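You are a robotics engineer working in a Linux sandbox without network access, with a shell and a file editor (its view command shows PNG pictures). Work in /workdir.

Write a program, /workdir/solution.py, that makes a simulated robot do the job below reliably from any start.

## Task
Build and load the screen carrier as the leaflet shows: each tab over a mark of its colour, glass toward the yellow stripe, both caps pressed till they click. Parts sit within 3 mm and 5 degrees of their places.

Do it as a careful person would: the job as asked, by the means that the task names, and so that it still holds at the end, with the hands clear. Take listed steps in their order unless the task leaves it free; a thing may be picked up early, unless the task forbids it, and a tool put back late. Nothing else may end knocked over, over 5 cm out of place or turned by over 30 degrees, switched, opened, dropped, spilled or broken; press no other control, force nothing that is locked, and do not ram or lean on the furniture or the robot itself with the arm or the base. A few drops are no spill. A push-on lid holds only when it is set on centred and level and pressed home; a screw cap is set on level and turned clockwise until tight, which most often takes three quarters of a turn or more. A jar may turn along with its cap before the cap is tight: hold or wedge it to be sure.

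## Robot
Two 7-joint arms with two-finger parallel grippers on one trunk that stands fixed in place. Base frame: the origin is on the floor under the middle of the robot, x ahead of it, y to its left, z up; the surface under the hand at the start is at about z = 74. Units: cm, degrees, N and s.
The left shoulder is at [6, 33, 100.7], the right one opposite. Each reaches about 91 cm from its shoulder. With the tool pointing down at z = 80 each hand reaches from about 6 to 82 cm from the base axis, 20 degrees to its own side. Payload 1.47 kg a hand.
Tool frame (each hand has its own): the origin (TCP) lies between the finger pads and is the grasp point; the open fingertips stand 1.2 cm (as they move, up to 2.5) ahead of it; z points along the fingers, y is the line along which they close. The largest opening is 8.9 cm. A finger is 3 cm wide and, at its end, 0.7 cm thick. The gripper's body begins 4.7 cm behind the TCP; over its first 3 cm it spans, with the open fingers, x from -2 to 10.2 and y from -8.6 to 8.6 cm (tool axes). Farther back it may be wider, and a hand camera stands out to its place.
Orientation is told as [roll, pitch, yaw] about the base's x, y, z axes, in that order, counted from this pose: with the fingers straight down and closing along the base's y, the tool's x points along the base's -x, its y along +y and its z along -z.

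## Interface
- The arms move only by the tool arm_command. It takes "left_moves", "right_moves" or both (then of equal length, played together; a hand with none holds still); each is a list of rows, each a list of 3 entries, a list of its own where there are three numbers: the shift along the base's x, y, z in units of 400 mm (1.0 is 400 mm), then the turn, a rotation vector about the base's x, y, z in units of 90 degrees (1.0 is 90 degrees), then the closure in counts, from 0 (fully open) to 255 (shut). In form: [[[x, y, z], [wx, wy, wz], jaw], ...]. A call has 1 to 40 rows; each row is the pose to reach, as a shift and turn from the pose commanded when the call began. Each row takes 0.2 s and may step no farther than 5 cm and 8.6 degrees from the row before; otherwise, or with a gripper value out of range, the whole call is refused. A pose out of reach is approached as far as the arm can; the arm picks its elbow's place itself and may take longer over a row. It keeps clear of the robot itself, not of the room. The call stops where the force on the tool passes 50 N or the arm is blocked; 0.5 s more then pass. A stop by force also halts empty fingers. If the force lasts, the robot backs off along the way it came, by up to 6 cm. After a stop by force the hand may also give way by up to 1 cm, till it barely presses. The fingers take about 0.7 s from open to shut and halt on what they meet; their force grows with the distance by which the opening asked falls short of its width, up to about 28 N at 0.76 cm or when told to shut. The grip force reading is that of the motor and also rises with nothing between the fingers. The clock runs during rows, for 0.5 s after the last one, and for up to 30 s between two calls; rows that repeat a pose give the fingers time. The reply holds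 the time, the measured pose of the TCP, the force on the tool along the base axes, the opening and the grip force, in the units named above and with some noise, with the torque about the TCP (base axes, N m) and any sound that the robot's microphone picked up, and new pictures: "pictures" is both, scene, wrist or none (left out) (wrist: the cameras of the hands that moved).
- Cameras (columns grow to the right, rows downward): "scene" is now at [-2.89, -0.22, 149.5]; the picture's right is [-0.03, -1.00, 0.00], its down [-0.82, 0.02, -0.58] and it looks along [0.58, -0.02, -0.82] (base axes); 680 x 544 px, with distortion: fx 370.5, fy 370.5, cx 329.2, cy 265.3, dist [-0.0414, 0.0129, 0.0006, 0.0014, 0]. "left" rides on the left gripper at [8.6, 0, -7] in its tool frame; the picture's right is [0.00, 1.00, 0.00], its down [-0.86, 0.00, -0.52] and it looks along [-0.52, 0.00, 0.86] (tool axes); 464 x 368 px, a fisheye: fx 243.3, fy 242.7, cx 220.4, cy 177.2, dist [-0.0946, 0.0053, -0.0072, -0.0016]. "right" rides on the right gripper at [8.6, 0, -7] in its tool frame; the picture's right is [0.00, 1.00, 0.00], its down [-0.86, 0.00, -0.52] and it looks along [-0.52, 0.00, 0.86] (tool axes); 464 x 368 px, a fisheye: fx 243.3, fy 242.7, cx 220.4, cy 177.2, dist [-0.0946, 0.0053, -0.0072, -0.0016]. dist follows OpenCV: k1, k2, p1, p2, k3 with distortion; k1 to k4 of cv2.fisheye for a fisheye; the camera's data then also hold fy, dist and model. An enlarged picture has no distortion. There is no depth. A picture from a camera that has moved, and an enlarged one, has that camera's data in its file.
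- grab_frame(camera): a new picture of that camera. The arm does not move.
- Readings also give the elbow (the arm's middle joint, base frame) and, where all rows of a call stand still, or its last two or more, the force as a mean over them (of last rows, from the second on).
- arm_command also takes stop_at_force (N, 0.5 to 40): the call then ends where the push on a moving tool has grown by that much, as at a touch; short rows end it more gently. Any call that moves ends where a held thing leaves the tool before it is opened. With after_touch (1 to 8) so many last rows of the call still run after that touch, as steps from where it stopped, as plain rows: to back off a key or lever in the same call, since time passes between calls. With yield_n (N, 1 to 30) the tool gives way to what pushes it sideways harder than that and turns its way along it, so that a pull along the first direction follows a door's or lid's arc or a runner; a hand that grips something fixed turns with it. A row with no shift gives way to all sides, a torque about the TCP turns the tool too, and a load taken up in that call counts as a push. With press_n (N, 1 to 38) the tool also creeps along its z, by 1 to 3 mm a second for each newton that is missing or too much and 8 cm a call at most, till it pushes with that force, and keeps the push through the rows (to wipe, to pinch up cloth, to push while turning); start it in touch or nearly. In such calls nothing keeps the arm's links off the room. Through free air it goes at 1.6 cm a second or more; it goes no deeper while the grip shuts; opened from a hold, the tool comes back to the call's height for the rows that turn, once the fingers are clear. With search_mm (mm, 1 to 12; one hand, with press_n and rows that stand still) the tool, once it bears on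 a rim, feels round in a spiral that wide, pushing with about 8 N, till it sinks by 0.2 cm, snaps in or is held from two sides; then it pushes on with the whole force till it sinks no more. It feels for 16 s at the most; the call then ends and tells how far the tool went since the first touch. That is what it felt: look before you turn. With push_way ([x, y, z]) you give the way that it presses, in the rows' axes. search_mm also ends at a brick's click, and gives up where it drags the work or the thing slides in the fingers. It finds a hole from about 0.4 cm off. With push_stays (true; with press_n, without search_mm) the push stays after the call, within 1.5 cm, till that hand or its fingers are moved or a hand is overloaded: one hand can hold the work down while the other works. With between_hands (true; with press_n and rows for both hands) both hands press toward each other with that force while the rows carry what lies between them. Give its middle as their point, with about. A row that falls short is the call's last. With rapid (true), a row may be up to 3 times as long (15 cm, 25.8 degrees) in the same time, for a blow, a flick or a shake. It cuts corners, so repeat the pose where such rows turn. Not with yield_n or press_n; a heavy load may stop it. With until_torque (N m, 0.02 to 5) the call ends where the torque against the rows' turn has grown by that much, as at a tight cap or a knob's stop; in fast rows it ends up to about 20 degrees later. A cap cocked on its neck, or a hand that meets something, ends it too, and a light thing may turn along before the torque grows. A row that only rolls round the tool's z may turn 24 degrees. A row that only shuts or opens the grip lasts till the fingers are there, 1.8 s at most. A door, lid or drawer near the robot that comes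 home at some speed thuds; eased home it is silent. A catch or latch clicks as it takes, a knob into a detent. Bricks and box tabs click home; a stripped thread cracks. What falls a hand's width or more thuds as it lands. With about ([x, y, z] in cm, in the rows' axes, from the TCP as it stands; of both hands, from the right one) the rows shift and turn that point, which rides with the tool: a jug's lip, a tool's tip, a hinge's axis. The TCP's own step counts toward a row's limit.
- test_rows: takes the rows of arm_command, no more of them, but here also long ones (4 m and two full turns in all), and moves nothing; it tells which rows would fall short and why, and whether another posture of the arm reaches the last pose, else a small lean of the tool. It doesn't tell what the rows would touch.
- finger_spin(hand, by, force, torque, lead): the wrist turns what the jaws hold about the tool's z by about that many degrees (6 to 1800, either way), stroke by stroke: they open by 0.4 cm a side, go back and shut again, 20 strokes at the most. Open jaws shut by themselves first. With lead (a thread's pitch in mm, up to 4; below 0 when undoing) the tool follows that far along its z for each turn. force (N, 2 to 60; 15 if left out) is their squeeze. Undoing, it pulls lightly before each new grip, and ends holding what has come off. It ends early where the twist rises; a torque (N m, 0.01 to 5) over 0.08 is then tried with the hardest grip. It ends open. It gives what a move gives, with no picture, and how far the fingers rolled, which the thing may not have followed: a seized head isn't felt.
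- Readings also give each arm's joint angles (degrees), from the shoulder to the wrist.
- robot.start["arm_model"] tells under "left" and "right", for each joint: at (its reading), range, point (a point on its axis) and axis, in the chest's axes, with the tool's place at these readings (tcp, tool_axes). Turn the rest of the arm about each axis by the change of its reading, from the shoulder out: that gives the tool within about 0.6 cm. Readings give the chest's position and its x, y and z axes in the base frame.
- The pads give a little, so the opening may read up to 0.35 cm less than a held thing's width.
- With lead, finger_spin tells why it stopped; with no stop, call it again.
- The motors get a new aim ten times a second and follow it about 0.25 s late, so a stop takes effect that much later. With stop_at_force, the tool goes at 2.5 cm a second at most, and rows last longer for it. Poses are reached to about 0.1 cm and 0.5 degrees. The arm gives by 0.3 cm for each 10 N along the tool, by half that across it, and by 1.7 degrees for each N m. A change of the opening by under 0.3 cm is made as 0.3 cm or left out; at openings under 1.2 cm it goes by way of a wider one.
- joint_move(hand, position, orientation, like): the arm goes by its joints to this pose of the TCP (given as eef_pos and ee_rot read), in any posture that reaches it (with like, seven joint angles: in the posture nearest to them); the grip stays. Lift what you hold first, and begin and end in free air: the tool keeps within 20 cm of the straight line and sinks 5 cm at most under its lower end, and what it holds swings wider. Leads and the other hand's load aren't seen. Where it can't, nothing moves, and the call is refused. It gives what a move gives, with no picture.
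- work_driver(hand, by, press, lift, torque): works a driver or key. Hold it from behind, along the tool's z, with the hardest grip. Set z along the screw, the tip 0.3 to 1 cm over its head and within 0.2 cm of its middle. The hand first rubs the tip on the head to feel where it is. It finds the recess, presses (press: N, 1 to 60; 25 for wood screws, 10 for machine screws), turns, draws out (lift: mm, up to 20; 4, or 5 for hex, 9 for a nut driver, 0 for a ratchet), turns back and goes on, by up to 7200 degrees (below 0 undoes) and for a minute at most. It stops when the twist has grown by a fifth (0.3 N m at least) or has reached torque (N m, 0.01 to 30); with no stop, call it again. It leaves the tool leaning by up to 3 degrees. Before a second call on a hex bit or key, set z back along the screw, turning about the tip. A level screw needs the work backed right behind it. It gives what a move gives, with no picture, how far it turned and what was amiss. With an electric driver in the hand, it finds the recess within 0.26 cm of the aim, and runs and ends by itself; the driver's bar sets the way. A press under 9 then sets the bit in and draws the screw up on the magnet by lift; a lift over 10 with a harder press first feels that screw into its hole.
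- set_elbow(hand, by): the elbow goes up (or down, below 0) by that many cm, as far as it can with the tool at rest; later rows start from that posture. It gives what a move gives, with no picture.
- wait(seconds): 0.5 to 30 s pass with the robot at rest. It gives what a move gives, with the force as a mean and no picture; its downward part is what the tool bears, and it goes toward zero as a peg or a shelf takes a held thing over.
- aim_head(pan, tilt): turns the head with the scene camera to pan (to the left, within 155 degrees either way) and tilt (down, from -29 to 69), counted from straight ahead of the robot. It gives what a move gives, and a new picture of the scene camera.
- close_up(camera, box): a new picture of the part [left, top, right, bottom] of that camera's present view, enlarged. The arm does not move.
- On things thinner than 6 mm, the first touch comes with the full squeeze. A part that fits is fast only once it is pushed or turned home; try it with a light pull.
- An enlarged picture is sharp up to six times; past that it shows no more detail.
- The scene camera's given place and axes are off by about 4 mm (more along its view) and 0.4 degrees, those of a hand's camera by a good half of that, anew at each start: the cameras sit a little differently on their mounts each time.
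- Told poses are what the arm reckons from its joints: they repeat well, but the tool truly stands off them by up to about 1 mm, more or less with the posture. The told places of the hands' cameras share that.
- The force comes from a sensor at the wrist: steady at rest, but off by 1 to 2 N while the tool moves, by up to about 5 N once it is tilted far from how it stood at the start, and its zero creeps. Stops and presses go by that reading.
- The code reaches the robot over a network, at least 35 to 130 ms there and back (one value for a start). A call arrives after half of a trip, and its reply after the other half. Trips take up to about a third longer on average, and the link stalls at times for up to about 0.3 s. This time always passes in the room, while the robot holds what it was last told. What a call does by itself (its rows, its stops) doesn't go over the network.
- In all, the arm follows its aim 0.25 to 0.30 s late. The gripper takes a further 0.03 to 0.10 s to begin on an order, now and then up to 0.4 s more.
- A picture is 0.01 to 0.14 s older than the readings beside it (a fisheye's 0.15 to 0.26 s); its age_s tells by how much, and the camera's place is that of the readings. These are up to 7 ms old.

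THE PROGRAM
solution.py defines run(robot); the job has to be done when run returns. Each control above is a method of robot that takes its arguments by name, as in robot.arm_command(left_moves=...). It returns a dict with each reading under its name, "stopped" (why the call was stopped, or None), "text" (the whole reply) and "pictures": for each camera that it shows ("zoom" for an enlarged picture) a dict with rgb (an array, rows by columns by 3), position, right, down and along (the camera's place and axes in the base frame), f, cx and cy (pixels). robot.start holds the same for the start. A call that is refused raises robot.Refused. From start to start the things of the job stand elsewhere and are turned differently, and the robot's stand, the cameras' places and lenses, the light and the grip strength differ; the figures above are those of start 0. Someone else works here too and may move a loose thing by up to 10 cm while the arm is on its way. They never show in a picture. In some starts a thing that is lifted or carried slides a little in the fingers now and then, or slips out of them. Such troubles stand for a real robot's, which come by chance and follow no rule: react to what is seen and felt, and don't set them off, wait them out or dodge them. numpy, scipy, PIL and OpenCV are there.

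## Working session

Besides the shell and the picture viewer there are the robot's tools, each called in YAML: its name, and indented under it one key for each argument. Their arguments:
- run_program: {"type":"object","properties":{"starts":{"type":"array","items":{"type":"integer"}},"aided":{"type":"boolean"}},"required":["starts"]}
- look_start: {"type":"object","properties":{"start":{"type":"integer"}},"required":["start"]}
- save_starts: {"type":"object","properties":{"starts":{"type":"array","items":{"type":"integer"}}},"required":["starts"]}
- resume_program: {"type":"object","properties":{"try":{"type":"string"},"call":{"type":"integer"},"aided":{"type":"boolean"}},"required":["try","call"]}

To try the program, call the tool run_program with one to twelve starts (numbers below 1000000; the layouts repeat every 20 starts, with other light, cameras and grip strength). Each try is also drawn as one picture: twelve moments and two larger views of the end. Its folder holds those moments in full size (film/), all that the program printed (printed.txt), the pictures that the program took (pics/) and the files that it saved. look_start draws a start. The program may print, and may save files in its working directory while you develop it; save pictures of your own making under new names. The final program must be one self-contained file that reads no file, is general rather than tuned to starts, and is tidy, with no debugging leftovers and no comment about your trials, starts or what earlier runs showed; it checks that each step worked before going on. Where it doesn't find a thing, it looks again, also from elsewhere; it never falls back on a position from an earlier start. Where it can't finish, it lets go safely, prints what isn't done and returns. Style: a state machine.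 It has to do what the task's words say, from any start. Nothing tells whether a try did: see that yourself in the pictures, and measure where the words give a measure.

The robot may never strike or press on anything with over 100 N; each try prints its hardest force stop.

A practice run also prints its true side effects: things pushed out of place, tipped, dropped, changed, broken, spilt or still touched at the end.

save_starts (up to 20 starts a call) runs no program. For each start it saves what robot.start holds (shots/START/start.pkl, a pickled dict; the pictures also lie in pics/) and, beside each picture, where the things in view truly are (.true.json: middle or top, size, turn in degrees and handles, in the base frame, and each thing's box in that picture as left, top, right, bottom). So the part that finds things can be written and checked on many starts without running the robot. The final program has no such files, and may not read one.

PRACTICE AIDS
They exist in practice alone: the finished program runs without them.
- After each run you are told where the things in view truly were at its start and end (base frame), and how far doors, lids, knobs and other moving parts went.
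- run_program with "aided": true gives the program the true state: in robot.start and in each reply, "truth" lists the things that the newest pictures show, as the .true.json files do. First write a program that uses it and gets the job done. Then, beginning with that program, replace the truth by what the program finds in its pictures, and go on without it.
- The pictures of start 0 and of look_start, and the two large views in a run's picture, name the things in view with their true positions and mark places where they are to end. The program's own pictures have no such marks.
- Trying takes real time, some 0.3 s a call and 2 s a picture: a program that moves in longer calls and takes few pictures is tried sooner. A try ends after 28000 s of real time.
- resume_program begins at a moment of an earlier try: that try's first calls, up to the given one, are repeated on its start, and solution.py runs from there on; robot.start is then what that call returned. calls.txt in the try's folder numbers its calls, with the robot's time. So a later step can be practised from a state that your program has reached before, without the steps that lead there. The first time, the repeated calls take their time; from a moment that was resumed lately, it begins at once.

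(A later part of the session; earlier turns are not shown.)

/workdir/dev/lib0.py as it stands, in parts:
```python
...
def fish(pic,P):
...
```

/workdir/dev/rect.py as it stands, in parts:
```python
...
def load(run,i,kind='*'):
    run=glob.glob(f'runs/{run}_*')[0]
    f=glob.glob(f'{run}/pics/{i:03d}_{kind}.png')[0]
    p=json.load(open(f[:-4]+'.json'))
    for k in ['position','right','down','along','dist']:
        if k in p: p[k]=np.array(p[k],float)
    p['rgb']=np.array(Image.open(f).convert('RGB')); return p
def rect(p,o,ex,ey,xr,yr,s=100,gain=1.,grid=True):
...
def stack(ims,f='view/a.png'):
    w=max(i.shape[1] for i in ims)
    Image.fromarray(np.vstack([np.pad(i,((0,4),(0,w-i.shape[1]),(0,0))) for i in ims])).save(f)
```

run_program:
  starts: [32,33,34,35,36,37,38,39]
  aided: true

```text
start 32: the program ran to its end; ended at 17 s after 8 calls; force stops 0; side effects: none; picture: runs/012_start32/film.png
truly, at the start (base frame, cm): carrier base middle [65.4, 11.5, 74.8], turned 171.0 degrees; ribbed side panel middle [71.5, 41.5, 77.8], turned -92.0 degrees; notched cross rail middle [71.3, 34.2, 77.3], turned -2.0 degrees; ribbed side panel middle [71.4, 37.7, 77.8], turned -92.0 degrees; notched cross rail middle [71.2, 30.4, 77.3], turned -2.0 degrees; keeper bar middle [66.1, 56.9, 74.5], turned -31.0 degrees; green-tabbed screen middle [72.0, -15.6, 78.9], turned -99.0 degrees; green-tabbed screen middle [63.4, -14.2, 78.9], turned -99.0 degrees; green-tabbed screen middle [77.7, -16.5, 78.9], turned 81.0 degrees; purple-tabbed screen middle [60.5, -13.7, 79.0], turned -99.0 degrees; purple-tabbed screen middle [69.1, -15.1, 79.0], turned 81.0 degrees; red-tabbed screen middle [66.2, -14.7, 79.1], turned -99.0 degrees;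 red-tabbed screen middle [74.8, -16.0, 79.1], turned -99.0 degrees; locking cap middle [87.5, -15.6, 74.8], turned 68.0 degrees; locking cap middle [66.2, -29.4, 74.8], turned 106.0 degrees; slotted screen holder middle [69.1, -15.1, 75.1], turned -99.0 degrees
truly, at the end (base frame, cm): carrier base middle [65.4, 11.5, 74.8], turned 171.0 degrees; ribbed side panel middle [71.5, 41.5, 77.8], turned -92.0 degrees; notched cross rail middle [71.3, 34.2, 77.3], turned -2.0 degrees; ribbed side panel middle [71.4, 37.7, 77.8], turned -92.0 degrees; notched cross rail middle [71.2, 30.4, 77.3], turned -2.0 degrees; keeper bar middle [66.1, 56.9, 74.5], turned -31.0 degrees; green-tabbed screen middle [72.0, -15.6, 78.9], turned -99.0 degrees; green-tabbed screen middle [63.4, -14.2, 78.9], turned -99.0 degrees; green-tabbed screen middle [77.7, -16.5, 78.9], turned 81.0 degrees; purple-tabbed screen middle [60.5, -13.7, 79.0], turned -99.0 degrees; purple-tabbed screen middle [69.1, -15.1, 79.0], turned 81.0 degrees; red-tabbed screen middle [66.2, -14.7, 79.1], turned -99.0 degrees; red-tabbed screen middle [74.8, -16.0, 79.1], turned -99.0 degrees; locking cap middle [87.5, -15.6, 74.8], turned 68.0 degrees; locking cap middle [66.2, -29.4, 74.8], turned 106.0 degrees

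start 33: the program ran to its end; ended at 17 s after 8 calls; force stops 0; side effects: none; picture: runs/012_start33/film.png
truly, at the start (base frame, cm): carrier base middle [49.3, -4.8, 74.8], turned 179.0 degrees; ribbed side panel middle [44.8, 24.7, 77.8], turned -77.0 degrees; notched cross rail middle [46.4, 17.6, 77.3], turned 13.0 degrees; ribbed side panel middle [45.6, 21.0, 77.8], turned -77.0 degrees; notched cross rail middle [47.2, 13.9, 77.3], turned 13.0 degrees; keeper bar middle [44.4, 40.3, 74.5], turned -87.0 degrees; green-tabbed screen middle [43.2, -29.7, 78.9], turned -98.0 degrees; green-tabbed screen middle [34.6, -28.5, 78.9], turned -98.0 degrees; green-tabbed screen middle [49.0, -30.4, 78.9], turned 82.0 degrees; purple-tabbed screen middle [31.7, -28.1, 79.0], turned -98.0 degrees; purple-tabbed screen middle [40.3, -29.3, 79.0], turned 82.0 degrees; red-tabbed screen middle [37.5, -28.9, 79.1], turned -98.0 degrees; red-tabbed screen middle [46.1, -30.0, 79.1], turned -98.0 degrees; locking cap middle [66.5, -29.7, 74.8], turned -114.0 degrees; locking cap middle [46.5, -44.8, 74.8], turned -86.0 degrees; slotted screen holder middle [40.3, -29.3, 75.1], turned -98.0 degrees
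truly, at the end (base frame, cm): carrier base middle [49.3, -4.8, 74.8], turned 179.0 degrees; ribbed side panel middle [44.8, 24.7, 77.8], turned -77.0 degrees; notched cross rail middle [46.4, 17.6, 77.3], turned 13.0 degrees; ribbed side panel middle [45.6, 21.0, 77.8], turned -77.0 degrees; notched cross rail middle [47.2, 13.9, 77.3], turned 13.0 degrees; keeper bar middle [44.4, 40.3, 74.5], turned -87.0 degrees; green-tabbed screen middle [43.2, -29.7, 78.9], turned -98.0 degrees; green-tabbed screen middle [34.6, -28.5, 78.9], turned -98.0 degrees; green-tabbed screen middle [49.0, -30.4, 78.9], turned 82.0 degrees; purple-tabbed screen middle [31.7, -28.1, 79.0], turned -98.0 degrees; purple-tabbed screen middle [40.3, -29.3, 79.0], turned 82.0 degrees; red-tabbed screen middle [37.5, -28.9, 79.1], turned -98.0 degrees; red-tabbed screen middle [46.1, -30.0, 79.1], turned -98.0 degrees; locking cap middle [66.5, -29.7, 74.8], turned -114.0 degrees; locking cap middle [46.5, -44.8, 74.8], turned -86.0 degrees; slotted screen holder middle [40.3, -29.3, 75.1], turned -98.0 degrees

start 34: the program ran to its end; ended at 13 s after 7 calls; force stops 0; side effects: none; picture: runs/012_start34/film.png
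truly, at the start (base frame, cm): carrier base middle [65.8, -2.2, 74.8], turned -85.0 degrees; ribbed side panel middle [66.2, 27.2, 77.8], turned -91.0 degrees; notched cross rail middle [66.0, 19.9, 77.3], turned -1.0 degrees; ribbed side panel middle [66.1, 23.4, 77.8], turned -91.0 degrees; notched cross rail middle [65.9, 16.1, 77.3], turned -1.0 degrees; keeper bar middle [59.9, 43.4, 74.5], turned -98.0 degrees; green-tabbed screen middle [68.2, -26.8, 78.9], turned -83.0 degrees; green-tabbed screen middle [59.6, -27.9, 78.9], turned -83.0 degrees; green-tabbed screen middle [74.0, -26.2, 78.9], turned 97.0 degrees; purple-tabbed screen middle [56.7, -28.2, 79.0], turned -83.0 degrees; purple-tabbed screen middle [65.3, -27.2, 79.0], turned 97.0 degrees; red-tabbed screen middle [62.5, -27.5, 79.1], turned -83.0 degrees; red-tabbed screen middle [71.1, -26.5, 79.1], turned -83.0 degrees; locking cap middle [64.8, -44.7, 74.8], turned -76.0 degrees; locking cap middle [55.7, -42.3, 74.8], turned 50.0 degrees; slotted panel holder middle [66.1, 21.8, 74.7], turned -91.0 degrees
truly, at the end (base frame, cm): carrier base middle [65.8, -2.2, 74.8], turned -85.0 degrees; ribbed side panel middle [66.2, 27.2, 77.8], turned -91.0 degrees; notched cross rail middle [66.0, 19.9, 77.3], turned -1.0 degrees; ribbed side panel middle [66.1, 23.4, 77.8], turned -91.0 degrees; notched cross rail middle [65.9, 16.1, 77.3], turned -1.0 degrees; keeper bar middle [59.9, 43.4, 74.5], turned -98.0 degrees; green-tabbed screen middle [68.2, -26.8, 78.9], turned -83.0 degrees; green-tabbed screen middle [59.6, -27.9, 78.9], turned -83.0 degrees; green-tabbed screen middle [74.0, -26.2, 78.9], turned 97.0 degrees; purple-tabbed screen middle [56.7, -28.2, 79.0], turned -83.0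 degrees; purple-tabbed screen middle [65.3, -27.2, 79.0], turned 97.0 degrees; red-tabbed screen middle [62.5, -27.5, 79.1], turned -83.0 degrees; red-tabbed screen middle [71.1, -26.5, 79.1], turned -83.0 degrees; locking cap middle [64.8, -44.7, 74.8], turned -76.0 degrees; locking cap middle [55.7, -42.3, 74.8], turned 50.0 degrees

start 35: the program ran to its end; ended at 17 s after 8 calls; force stops 0; side effects: none; picture: runs/012_start35/film.png
truly, at the start (base frame, cm): carrier base middle [58.6, 4.9, 74.8], turned -92.0 degrees; ribbed side panel middle [56.0, 32.0, 77.8], turned -96.0 degrees; notched cross rail middle [55.2, 24.7, 77.3], turned -6.0 degrees; ribbed side panel middle [55.5, 28.2, 77.8], turned -96.0 degrees; notched cross rail middle [54.8, 21.0, 77.3], turned -6.0 degrees; keeper bar middle [67.4, 49.2, 74.5], turned -1.0 degrees; green-tabbed screen middle [60.0, -19.4, 78.9], turned -103.0 degrees; green-tabbed screen middle [51.6, -17.4, 78.9], turned -103.0 degrees; green-tabbed screen middle [65.7, -20.7, 78.9], turned 77.0 degrees; purple-tabbed screen middle [48.8, -16.7, 79.0], turned -103.0 degrees; purple-tabbed screen middle [57.2, -18.7, 79.0], turned 77.0 degrees; red-tabbed screen middle [54.4, -18.0, 79.1], turned -103.0 degrees; red-tabbed screen middle [62.9, -20.0, 79.1], turned -103.0 degrees; locking cap middle [76.7, -27.2, 74.8], turned 138.0 degrees; locking cap middle [74.8, -35.4, 74.8], turned 163.0 degrees; slotted screen holder middle [57.2, -18.7, 75.1], turned -103.0 degrees
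truly, at the end (base frame, cm): carrier base middle [58.6, 4.9, 74.8], turned -92.0 degrees; ribbed side panel middle [56.0, 32.0, 77.8], turned -96.0 degrees; notched cross rail middle [55.2, 24.7, 77.3], turned -6.0 degrees; ribbed side panel middle [55.5, 28.2, 77.8], turned -96.0 degrees; notched cross rail middle [54.8, 21.0, 77.3], turned -6.0 degrees; keeper bar middle [67.4, 49.2, 74.5], turned -1.0 degrees; green-tabbed screen middle [60.0, -19.4, 78.9], turned -103.0 degrees; green-tabbed screen middle [51.6, -17.4, 78.9], turned -103.0 degrees; green-tabbed screen middle [65.7, -20.7, 78.9], turned 77.0 degrees; purple-tabbed screen middle [48.8, -16.7, 79.0], turned -103.0 degrees; purple-tabbed screen middle [57.2, -18.7, 79.0], turned 77.0 degrees; red-tabbed screen middle [54.4, -18.0, 79.1], turned -103.0 degrees; red-tabbed screen middle [62.9, -20.0, 79.1], turned -103.0 degrees; locking cap middle [76.7, -27.2, 74.8], turned 138.0 degrees; locking cap middle [74.8, -35.4, 74.8], turned 163.0 degrees

start 36: the program ran to its end; ended at 14 s after 7 calls; force stops 0; side effects: none; picture: runs/012_start36/film.png
truly, at the start (base frame, cm): carrier base middle [70.3, -6.6, 74.8], turned 93.0 degrees; ribbed side panel middle [62.5, 21.1, 77.8], turned -99.0 degrees; notched cross rail middle [61.4, 13.9, 77.3], turned -9.0 degrees; ribbed side panel middle [61.9, 17.3, 77.8], turned -99.0 degrees; notched cross rail middle [60.8, 10.1, 77.3], turned -9.0 degrees; keeper bar middle [73.6, 29.6, 74.5], turned 89.0 degrees; green-tabbed screen middle [64.0, -29.5, 78.9], turned -86.0 degrees; green-tabbed screen middle [55.3, -30.1, 78.9], turned -86.0 degrees; green-tabbed screen middle [69.7, -29.1, 78.9], turned 94.0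 degrees; purple-tabbed screen middle [52.4, -30.3, 79.0], turned -86.0 degrees; purple-tabbed screen middle [61.1, -29.7, 79.0], turned 94.0 degrees; red-tabbed screen middle [58.2, -29.9, 79.1], turned -86.0 degrees; red-tabbed screen middle [66.9, -29.3, 79.1], turned -86.0 degrees; locking cap middle [70.9, -44.6, 74.8], turned 162.0 degrees; locking cap middle [91.6, -39.2, 74.8], turned 37.0 degrees; slotted screen holder middle [61.1, -29.7, 75.1], turned -86.0 degrees
truly, at the end (base frame, cm): carrier base middle [70.3, -6.6, 74.8], turned 93.0 degrees; ribbed side panel middle [62.5, 21.1, 77.8], turned -99.0 degrees; notched cross rail middle [61.4, 13.9, 77.3], turned -9.0 degrees; ribbed side panel middle [61.9, 17.3, 77.8], turned -99.0 degrees; notched cross rail middle [60.8, 10.1, 77.3], turned -9.0 degrees; keeper bar middle [73.6, 29.6, 74.5], turned 89.0 degrees; green-tabbed screen middle [64.0, -29.5, 78.9], turned -86.0 degrees; green-tabbed screen middle [55.3, -30.1, 78.9], turned -86.0 degrees; green-tabbed screen middle [69.7, -29.1, 78.9], turned 94.0 degrees; purple-tabbed screen middle [52.4, -30.3, 79.0], turned -86.0 degrees; purple-tabbed screen middle [61.1, -29.7, 79.0], turned 94.0 degrees; red-tabbed screen middle [58.2, -29.9, 79.1], turned -86.0 degrees; red-tabbed screen middle [66.9, -29.3, 79.1], turned -86.0 degrees; locking cap middle [70.9, -44.6, 74.8], turned 162.0 degrees; locking cap middle [91.6, -39.2, 74.8], turned 37.0 degrees

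start 37: the program ran to its end; ended at 16 s after 8 calls; force stops 0; side effects: none; picture: runs/012_start37/film.png
truly, at the start (base frame, cm): carrier base middle [49.1, 2.0, 74.8], turned 171.0 degrees; ribbed side panel middle [53.3, 32.9, 77.8], turned -90.0 degrees; notched cross rail middle [53.3, 25.6, 77.3], turned 0.0 degrees; ribbed side panel middle [53.3, 29.1, 77.8], turned -90.0 degrees; notched cross rail middle [53.3, 21.8, 77.3], turned 0.0 degrees; keeper bar middle [50.5, 42.8, 74.5], turned -113.0 degrees; green-tabbed screen middle [55.3, -23.6, 78.9], turned -93.0 degrees; green-tabbed screen middle [46.6, -23.1, 78.9], turned -93.0 degrees; green-tabbed screen middle [61.1, -23.9, 78.9], turned 87.0 degrees; purple-tabbed screen middle [43.7, -22.9, 79.0], turned -93.0 degrees; purple-tabbed screen middle [52.4, -23.4, 79.0], turned 87.0 degrees; red-tabbed screen middle [49.5, -23.2, 79.1], turned -93.0 degrees; red-tabbed screen middle [58.2, -23.7, 79.1], turned -93.0 degrees; locking cap middle [64.4, -9.4, 74.8], turned -155.0 degrees; locking cap middle [41.4, -40.9, 74.8], turned 132.0 degrees; slotted screen holder middle [52.4, -23.4, 75.1], turned -93.0 degrees
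truly, at the end (base frame, cm): carrier base middle [49.1, 2.0, 74.8], turned 171.0 degrees; ribbed side panel middle [53.3, 32.9, 77.8], turned -90.0 degrees; notched cross rail middle [53.3, 25.6, 77.3], turned 0.0 degrees; ribbed side panel middle [53.3, 29.1, 77.8], turned -90.0 degrees; notched cross rail middle [53.3, 21.8, 77.3], turned 0.0 degrees; keeper bar middle [50.5, 42.8, 74.5], turned -113.0 degrees; green-tabbed screen middle [55.3, -23.6, 78.9], turned -93.0 degrees; green-tabbed screen middle [46.6, -23.1, 78.9], turned -93.0 degrees; green-tabbed screen middle [61.1, -23.9, 78.9], turned 87.0 degrees; purple-tabbed screen middle [43.7, -22.9, 79.0], turned -93.0 degrees; purple-tabbed screen middle [52.4, -23.4, 79.0], turned 87.0 degrees; red-tabbed screen middle [49.5, -23.2, 79.1], turned -93.0 degrees; red-tabbed screen middle [58.2, -23.7, 79.1], turned -93.0 degrees; locking cap middle [64.4, -9.4, 74.8], turned -155.0 degrees; locking cap middle [41.4, -40.9, 74.8], turned 132.0 degrees; slotted panel holder middle [53.3, 27.5, 74.7], turned -90.0 degrees

start 38: the program ran to its end; ended at 16 s after 8 calls; force stops 0; side effects: none; picture: runs/012_start38/film.png
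truly, at the start (base frame, cm): carrier base middle [53.8, 10.0, 74.8], turned 89.0 degrees; ribbed side panel middle [60.0, 38.5, 77.8], turned -93.0 degrees; notched cross rail middle [59.6, 31.3, 77.3], turned -3.0 degrees; ribbed side panel middle [59.8, 34.7, 77.8], turned -93.0 degrees; notched cross rail middle [59.4, 27.5, 77.3], turned -3.0 degrees; keeper bar middle [54.9, 52.6, 74.5], turned 141.0 degrees; green-tabbed screen middle [63.2, -14.3, 78.9], turned -81.0 degrees; green-tabbed screen middle [54.6, -15.7, 78.9], turned -81.0 degrees; green-tabbed screen middle [68.9, -13.5, 78.9], turned 99.0 degrees; purple-tabbed screen middle [51.7, -16.1, 79.0], turned -81.0 degrees; purple-tabbed screen middle [60.3, -14.8, 79.0], turned 99.0 degrees; red-tabbed screen middle [57.5, -15.2, 79.1], turned -81.0 degrees; red-tabbed screen middle [66.1, -13.9, 79.1], turned -81.0 degrees; locking cap middle [44.7, -9.4, 74.8], turned -151.0 degrees; locking cap middle [56.6, -39.2, 74.8], turned 140.0 degrees; slotted panel holder middle [59.7, 33.2, 74.7], turned -93.0 degrees
truly, at the end (base frame, cm): carrier base middle [53.8, 10.0, 74.8], turned 89.0 degrees; ribbed side panel middle [60.0, 38.5, 77.8], turned -93.0 degrees; notched cross rail middle [59.6, 31.3, 77.3], turned -3.0 degrees; ribbed side panel middle [59.8, 34.7, 77.8], turned -93.0 degrees; notched cross rail middle [59.4, 27.5, 77.3], turned -3.0 degrees; keeper bar middle [54.9, 52.6, 74.5], turned 141.0 degrees; green-tabbed screen middle [63.2, -14.3, 78.9], turned -81.0 degrees; green-tabbed screen middle [54.6, -15.7, 78.9], turned -81.0 degrees; green-tabbed screen middle [68.9, -13.5, 78.9], turned 99.0 degrees; purple-tabbed screen middle [51.7, -16.1, 79.0], turned -81.0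 degrees; purple-tabbed screen middle [60.3, -14.8, 79.0], turned 99.0 degrees; red-tabbed screen middle [57.5, -15.2, 79.1], turned -81.0 degrees; red-tabbed screen middle [66.1, -13.9, 79.1], turned -81.0 degrees; locking cap middle [44.7, -9.4, 74.8], turned -151.0 degrees; locking cap middle [56.6, -39.2, 74.8], turned 140.0 degrees; slotted panel holder middle [59.7, 33.2, 74.7], turned -93.0 degrees

start 39: the program ran to its end; ended at 13 s after 7 calls; force stops 0; side effects: none; picture: runs/012_start39/film.png
truly, at the start (base frame, cm): carrier base middle [53.8, -0.8, 74.8], turned 0.0 degrees; ribbed side panel middle [64.1, 28.9, 77.8], turned -98.0 degrees; notched cross rail middle [63.1, 21.7, 77.3], turned -8.0 degrees; ribbed side panel middle [63.6, 25.1, 77.8], turned -98.0 degrees; notched cross rail middle [62.5, 17.9, 77.3], turned -8.0 degrees; keeper bar middle [60.0, 42.3, 74.5], turned 84.0 degrees; green-tabbed screen middle [68.2, -24.1, 78.9], turned -89.0 degrees; green-tabbed screen middle [59.5, -24.3, 78.9], turned -89.0 degrees; green-tabbed screen middle [74.0, -24.0, 78.9], turned 91.0 degrees; purple-tabbed screen middle [56.6, -24.4, 79.0], turned -89.0 degrees; purple-tabbed screen middle [65.3, -24.2, 79.0], turned 91.0 degrees; red-tabbed screen middle [62.4, -24.3, 79.1], turned -89.0 degrees; red-tabbed screen middle [71.1, -24.1, 79.1], turned -89.0 degrees; locking cap middle [69.5, -42.7, 74.8], turned -49.0 degrees; locking cap middle [50.3, -37.2, 74.8], turned 39.0 degrees; slotted screen holder middle [65.3, -24.2, 75.1], turned -89.0 degrees
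truly, at the end (base frame, cm): carrier base middle [53.8, -0.8, 74.8], turned 0.0 degrees; ribbed side panel middle [64.1, 28.9, 77.8], turned -98.0 degrees; notched cross rail middle [63.1, 21.7, 77.3], turned -8.0 degrees; ribbed side panel middle [63.6, 25.1, 77.8], turned -98.0 degrees; notched cross rail middle [62.5, 17.9, 77.3], turned -8.0 degrees; keeper bar middle [60.0, 42.3, 74.5], turned 84.0 degrees; green-tabbed screen middle [68.2, -24.1, 78.9], turned -89.0 degrees; green-tabbed screen middle [59.5, -24.3, 78.9], turned -89.0 degrees; green-tabbed screen middle [74.0, -24.0, 78.9], turned 91.0 degrees; purple-tabbed screen middle [56.6, -24.4, 79.0], turned -89.0 degrees; purple-tabbed screen middle [65.3, -24.2, 79.0], turned 91.0 degrees; red-tabbed screen middle [62.4, -24.3, 79.1], turned -89.0 degrees; red-tabbed screen middle [71.1, -24.1, 79.1], turned -89.0 degrees; locking cap middle [69.5, -42.7, 74.8], turned -49.0 degrees; locking cap middle [50.3, -37.2, 74.8], turned 39.0 degrees
```

```bash
cd /workdir; cat > dev/surv.py <<'E'
import pickle,glob,json,numpy as np
def survey(n):
    f=glob.glob(f'/workdir/runs/01[12]_start{20+n}/survey.pkl')[0]
    return pickle.load(open(f,'rb'))
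def truth(n):
    T={}
    for x in survey(n)['truth']: T[(x['name'],tuple(np.round(x['centre'][:2],0)))]=x
    for c in ['scene','left','right']:
        for x in json.load(open(f'/workdir/shots/{n}/pics/000_{c}.true.json'))['things']:
            if not any(x['name']==y['name'] and np.linalg.norm(np.subtract(x['centre'],y['centre']))<1 for y in T.values()):
                T[(x['name'],tuple(x['centre']))]=x
    return list(T.values())
E
python - <<'E'
import sys; sys.path.insert(0,'dev')
from surv import *
from PIL import Image, ImageDraw
W=Image.new('RGB',(4*490,5*300))
for n in range(20):
    s=survey(n); p=s['scene']; f=p['f']
    im=Image.fromarray(p['rgb']).crop((p['cx']-f*.95,p['cy']-f*.72,p['cx']+f*.95,p['cy']+f*.443)).resize((490,300),Image.LANCZOS)
    ImageDraw.Draw(im).text((3,3),str(n),fill=(255,0,0))
    W.paste(im,(n%4*490,n//4*300))
W.save('view/a.png')
E
```

```text
(no output)
```

View /workdir/view/a.png

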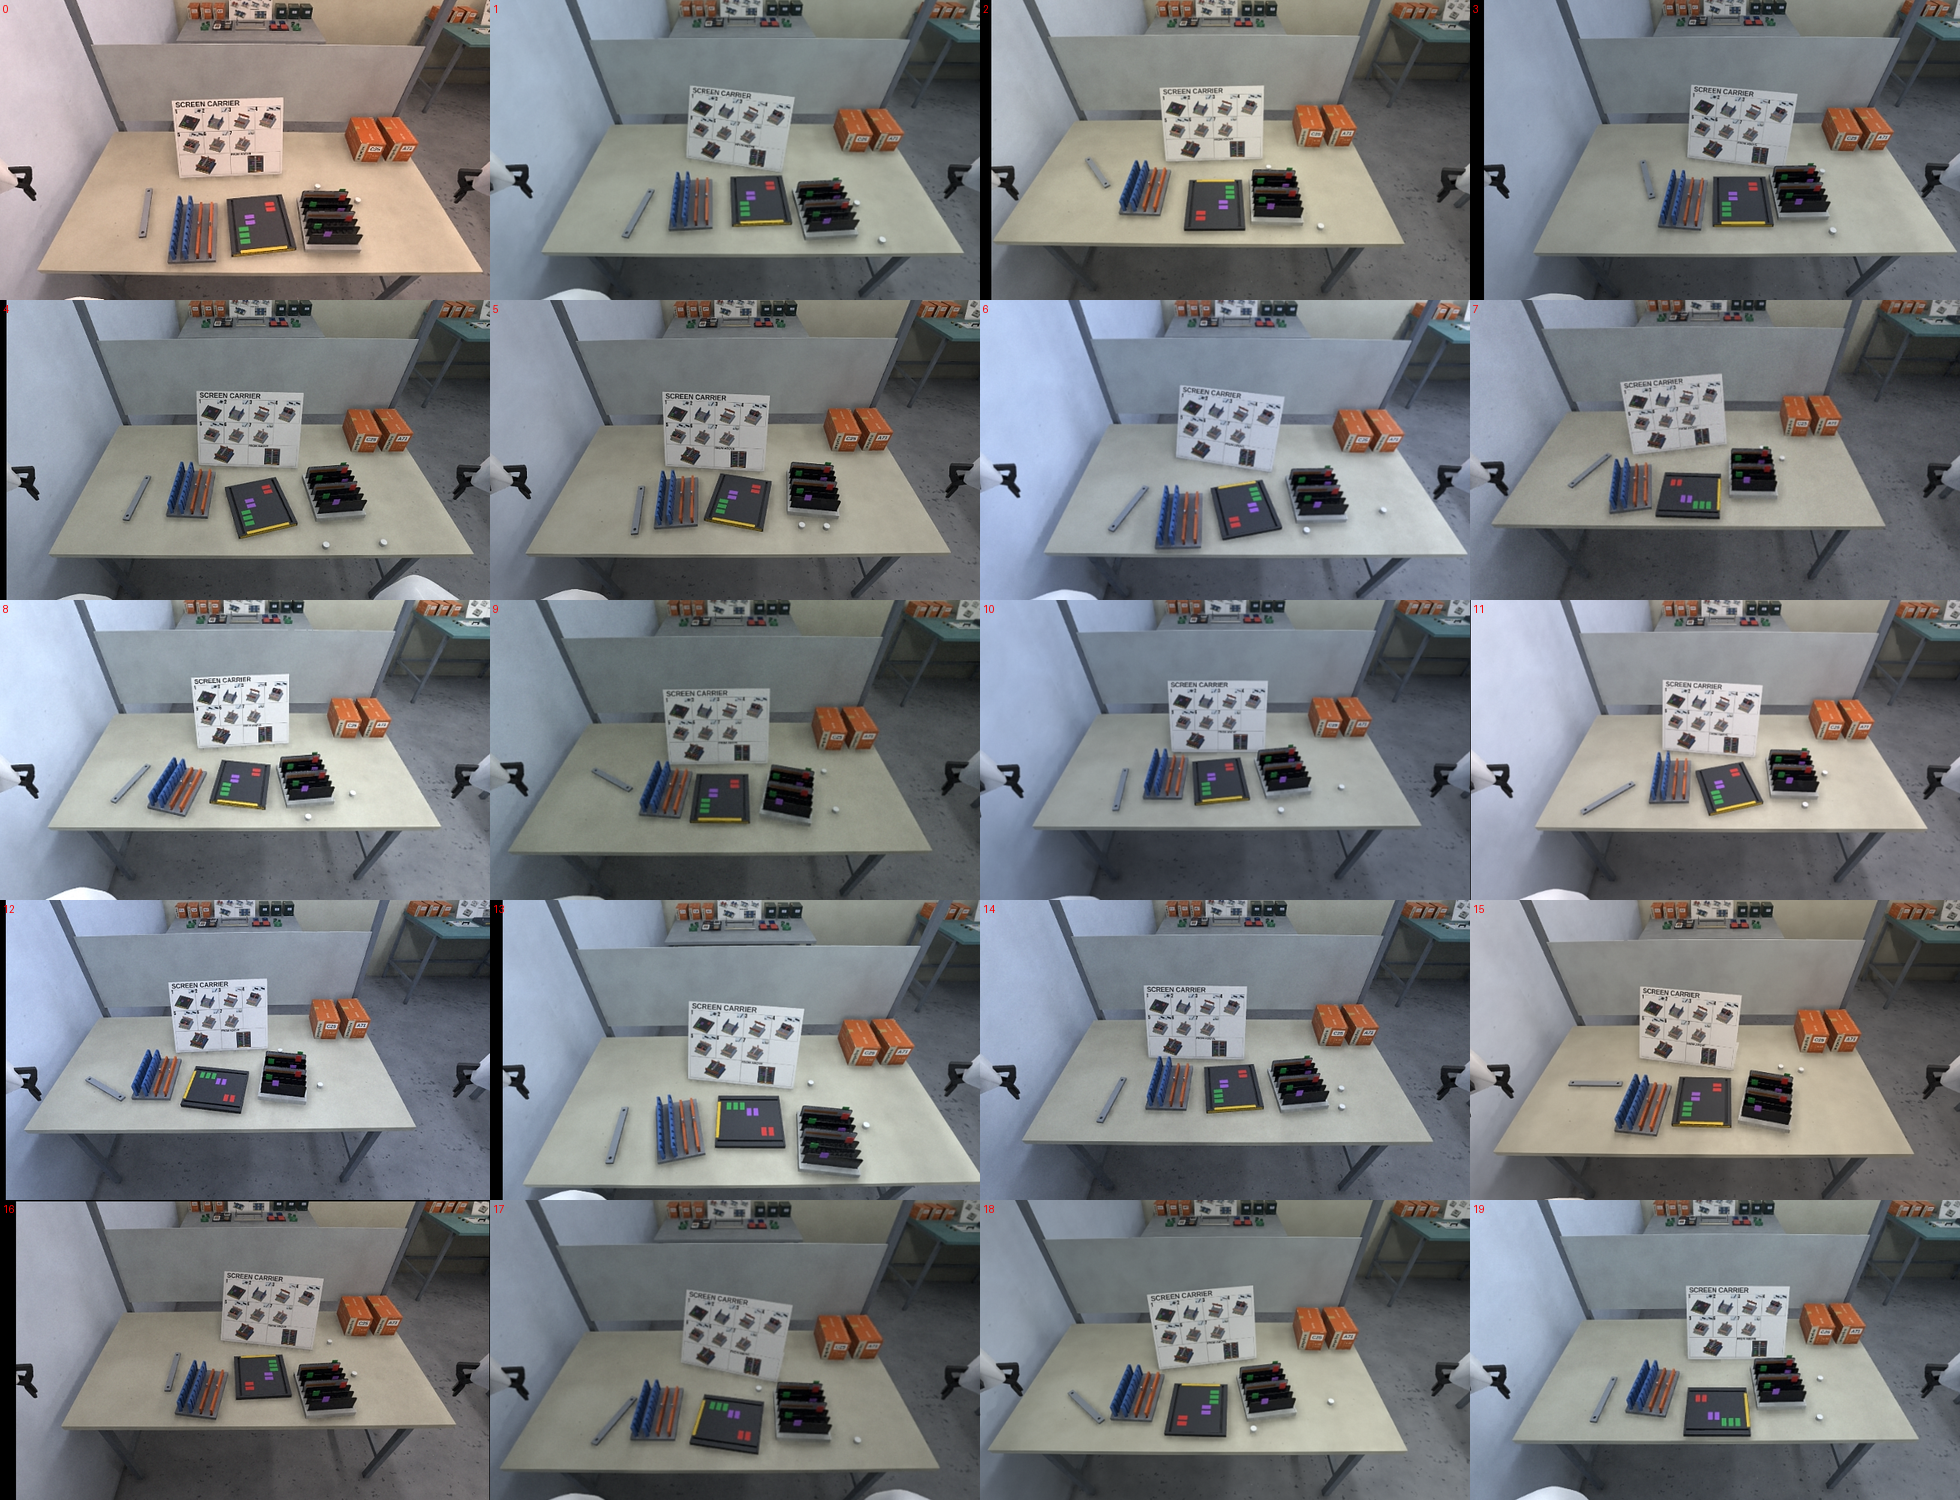

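```bash
cd /workdir; cat > dev/t_col.py <<'E'
import sys; sys.path.insert(0,'dev')
from surv import *; from lib0 import fish, Rz
import cv2
def col(s,P):
    out=[]
    for p in np.atleast_2d(P):
        for z in s['zooms']:
            u,v=fish(z,p)[0]
            if 2<u<677 and 2<v<542:
                out.append(z['rgb'][int(v)-1:int(v)+2,int(u)-1:int(u)+2].reshape(-1,3).mean(0)); break
    return np.median(out,0)
def hs(c):
    h=cv2.cvtColor(np.float32(c).reshape(1,1,3)/255,cv2.COLOR_RGB2HSV)[0,0]; return f'{h[0]:3.0f}/{h[1]:.2f}/{h[2]*255:3.0f}'
for n in range(20):
    s=survey(n); T=truth(n); g=lambda k:[x for x in T if k in x['name']]
    b=g('base')[0]; R=Rz(b['yaw']+90); c=np.array(b['centre'][:2]+[75.6])
    tab=col(s,[[x,y,74] for x in range(45,90,5) for y in (-52,55,-48,50)])
    bar=col(s,[g('keeper')[0]['centre'][:2]+[75]]); cap=col(s,[min(g('cap'),key=lambda x:x['centre'][1])['centre'][:2]+[75.7]])
    bl=lambda c:np.log(c[2]/np.sqrt(c[0]*c[1]))
    print(n,'table',hs(tab),'G',hs(col(s,c+R@[-4.8,5.6,0])),'P',hs(col(s,c+R@[0,3,0])),'R',hs(col(s,c+R@[4.8,-5,0])),'Y',hs(col(s,c+R@[-10.8,0,0])),'B',hs(col(s,[np.add(g('ribbed')[0]['centre'],[d,0,2.5]) for d in(-1,0,1)])),'O',hs(col(s,[np.add(g('notched')[0]['centre'],[d,0,0]) for d in(-2,-3,2)])),'base',hs(col(s,c+R@[0,-3,0])),f'bar {bl(bar)-bl(tab):.2f} {bar.sum()/tab.sum():.2f} cap {bl(cap)-bl(tab):.2f} {cap.sum()/tab.sum():.2f}')
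s=survey(3); print({k:v for k,v in s['zooms'][0].items() if k!='rgb'})
from PIL import Image
Image.fromarray(np.vstack([np.hstack([z['rgb'][150:] for z in survey(n)['zooms']]) for n in (7,9,17)])).save('view/a.png')
E
python dev/t_col.py
```

```text
0 table  28/0.24/199 G  15/0.10/ 76 P 338/0.14/ 80 R   3/0.30/ 93 Y   4/0.11/ 80 B 221/0.54/129 O  17/0.71/175 base 356/0.11/ 83 bar 0.17 0.80 cap -0.02 1.10
1 table  93/0.07/155 G 135/0.65/153 P 268/0.55/196 R   0/0.67/186 Y  50/0.75/201 B 218/0.58/135 O 216/0.15/ 60 base 210/0.14/ 68 bar 0.18 0.80 cap 0.08 1.42
2 table  50/0.14/177 G 141/0.15/ 75 P 254/0.09/ 76 R 331/0.05/ 67 Y  48/0.16/191 B 217/0.58/158 O  21/0.70/155 base 204/0.04/ 67 bar 0.18 0.81 cap -0.00 1.09
3 table  79/0.05/151 G 136/0.64/149 P 267/0.55/196 R 360/0.65/183 Y  49/0.68/198 B 219/0.68/107 O  13/0.51/ 85 base 223/0.16/ 70 bar 0.18 0.79 cap 0.09 1.34
4 table  63/0.07/154 G 133/0.62/153 P 270/0.55/196 R   1/0.66/189 Y  48/0.59/142 B 218/0.61/144 O  17/0.65/139 base 210/0.11/ 64 bar 0.19 0.80 cap 0.09 1.40
5 table  58/0.09/139 G 132/0.64/136 P 271/0.55/181 R   1/0.70/181 Y  48/0.77/188 B 216/0.57/120 O 251/0.06/ 57 base 224/0.10/ 61 bar 0.19 0.78 cap 0.10 1.45
6 table 204/0.06/168 G 141/0.61/168 P 263/0.57/233 R 357/0.67/196 Y  50/0.48/170 B 221/0.65/167 O  15/0.53/114 base 224/0.26/ 78 bar 0.19 0.81 cap 0.05 1.45
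7 table  57/0.06/155 G 135/0.63/155 P 269/0.56/199 R   0/0.71/192 Y  47/0.75/211 B 219/0.64/122 O  19/0.67/141 base 231/0.13/ 65 bar 0.17 0.78 cap 0.08 1.41
8 table  97/0.04/193 G 137/0.64/196 P 268/0.52/253 R 359/0.61/241 Y  52/0.59/227 B 220/0.64/114 O  15/0.61/ 95 base 216/0.17/ 93 bar 0.18 0.82 cap 0.03 1.35
9 table  87/0.09/134 G 135/0.58/115 P 266/0.49/141 R   0/0.53/117 Y  49/0.68/ 70 B 217/0.68/ 64 O  15/0.61/ 63 base 208/0.16/ 57 bar 0.21 0.78 cap 0.09 1.40
10 table 181/0.04/153 G 139/0.65/154 P 264/0.56/211 R 358/0.64/189 Y  49/0.58/108 B 220/0.72/119 O  18/0.65/134 base 220/0.23/ 74 bar 0.19 0.81 cap 0.07 1.46
11 table  42/0.08/189 G 134/0.60/187 P 272/0.53/236 R 359/0.62/216 Y  48/0.63/237 B 221/0.44/161 O  13/0.52/119 base 238/0.09/ 86 bar 0.17 0.82 cap 0.08 1.38
12 table 184/0.04/179 G 141/0.58/174 P 265/0.56/235 R 358/0.66/211 Y  52/0.09/137 B 220/0.58/173 O  16/0.57/146 base 227/0.21/ 81 bar 0.18 0.83 cap 0.01 1.42
13 table 108/0.04/175 G 136/0.63/174 P 266/0.54/231 R 360/0.65/215 Y  49/0.68/227 B 219/0.62/176 O 215/0.17/ 77 base 216/0.18/ 83 bar 0.18 0.82 cap 0.07 1.12
14 table  90/0.03/161 G 137/0.64/157 P 265/0.57/212 R 359/0.67/195 Y  49/0.65/217 B 220/0.65/151 O  21/0.61/135 base 220/0.19/ 75 bar 0.21 0.79 cap 0.10 1.36
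15 table  41/0.16/173 G 129/0.61/160 P 277/0.52/198 R   2/0.70/222 Y  45/0.72/232 B 217/0.55/146 O  20/0.70/167 base 293/0.03/ 71 bar 0.19 0.82 cap 0.11 1.44
16 table  43/0.11/138 G 163/0.15/ 55 P 262/0.19/ 62 R 351/0.31/ 67 Y 227/0.08/ 58 B 218/0.59/ 72 O  13/0.54/ 74 base 236/0.08/ 59 bar 0.18 0.77 cap 0.06 1.06
17 table  62/0.08/125 G 134/0.64/125 P 269/0.56/168 R   1/0.70/161 Y  48/0.77/164 B 219/0.68/ 89 O  17/0.65/ 83 base 218/0.11/ 53 bar 0.20 0.80 cap 0.11 1.44
18 table  66/0.09/156 G 135/0.52/129 P 268/0.49/164 R 359/0.58/132 Y  50/0.21/ 63 B 218/0.64/136 O  19/0.71/150 base 218/0.13/ 63 bar 0.20 0.81 cap 0.11 1.43
19 table  86/0.05/168 G 136/0.62/178 P 267/0.56/228 R   0/0.67/207 Y  49/0.74/224 B 219/0.65/147 O  20/0.63/119 base 221/0.18/ 79 bar 0.19 0.81 cap 0.09 1.41
{'position': array([-2.2400e+00,  1.0000e-02,  1.5039e+02]), 'right': array([ 0.0012, -1.    ,  0.    ]), 'down': array([-0.7437, -0.0009, -0.6685]), 'along': array([ 0.6685,  0.0008, -0.7437]), 'f': 871.7, 'cx': 805.8, 'cy': 237.1, 'age_s': 0.021}
```

View /workdir/view/a.png

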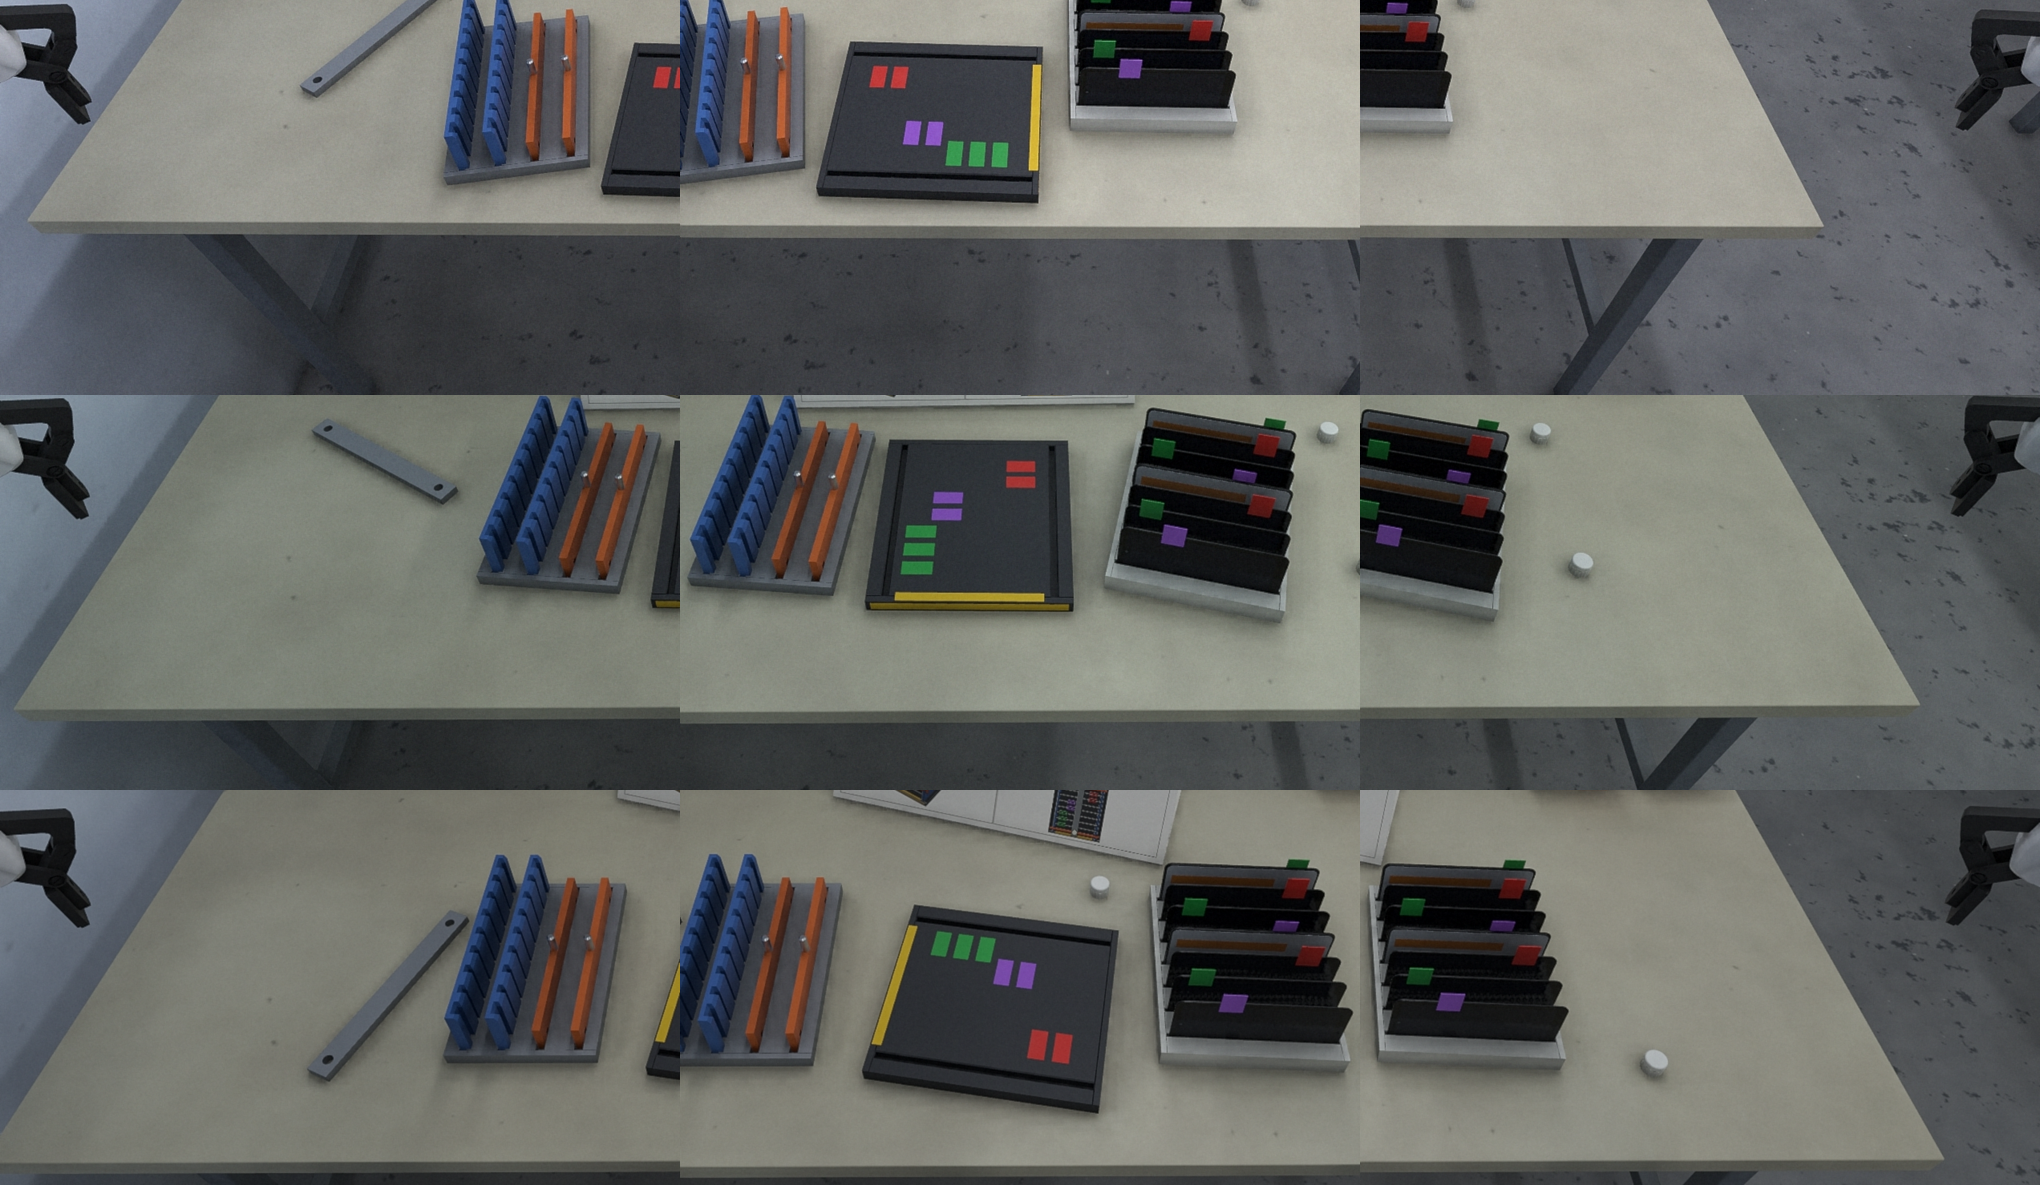

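```bash
cd /workdir; python - <<'E'
import sys; sys.path.insert(0,'dev')
from rect import *
ims=[]
for i in (25,27,47,49):
    p=load('005',i,'left'); ims.append(cv2.resize(p['rgb'],None,fx=1.05,fy=1.05,interpolation=cv2.INTER_CUBIC))
top=np.hstack(ims)
p=load('006',17); print(p['position'],p['along'],p['right'])
a=np.radians(3); ex=[np.cos(a),np.sin(a),0]; ey=[-np.sin(a),np.cos(a),0]
r=rect(p,[46.0,18.5,81.1],ex,ey,(-11.3,-1.6),(-1.2,1.2),200,1.3)
p=load('005',25,'left'); print(p['position'],p['along'],p['right'])
stack([top,r])
E
```

```text
[45.2  18.88 99.02] [ 2.0e-04  1.1e-03 -1.0e+00] [-9.983e-01 -5.890e-02 -2.000e-04]
[37.23 21.8  87.68] [ 0.515   0.03   -0.8567] [-0.0534  0.9986  0.0028]
```

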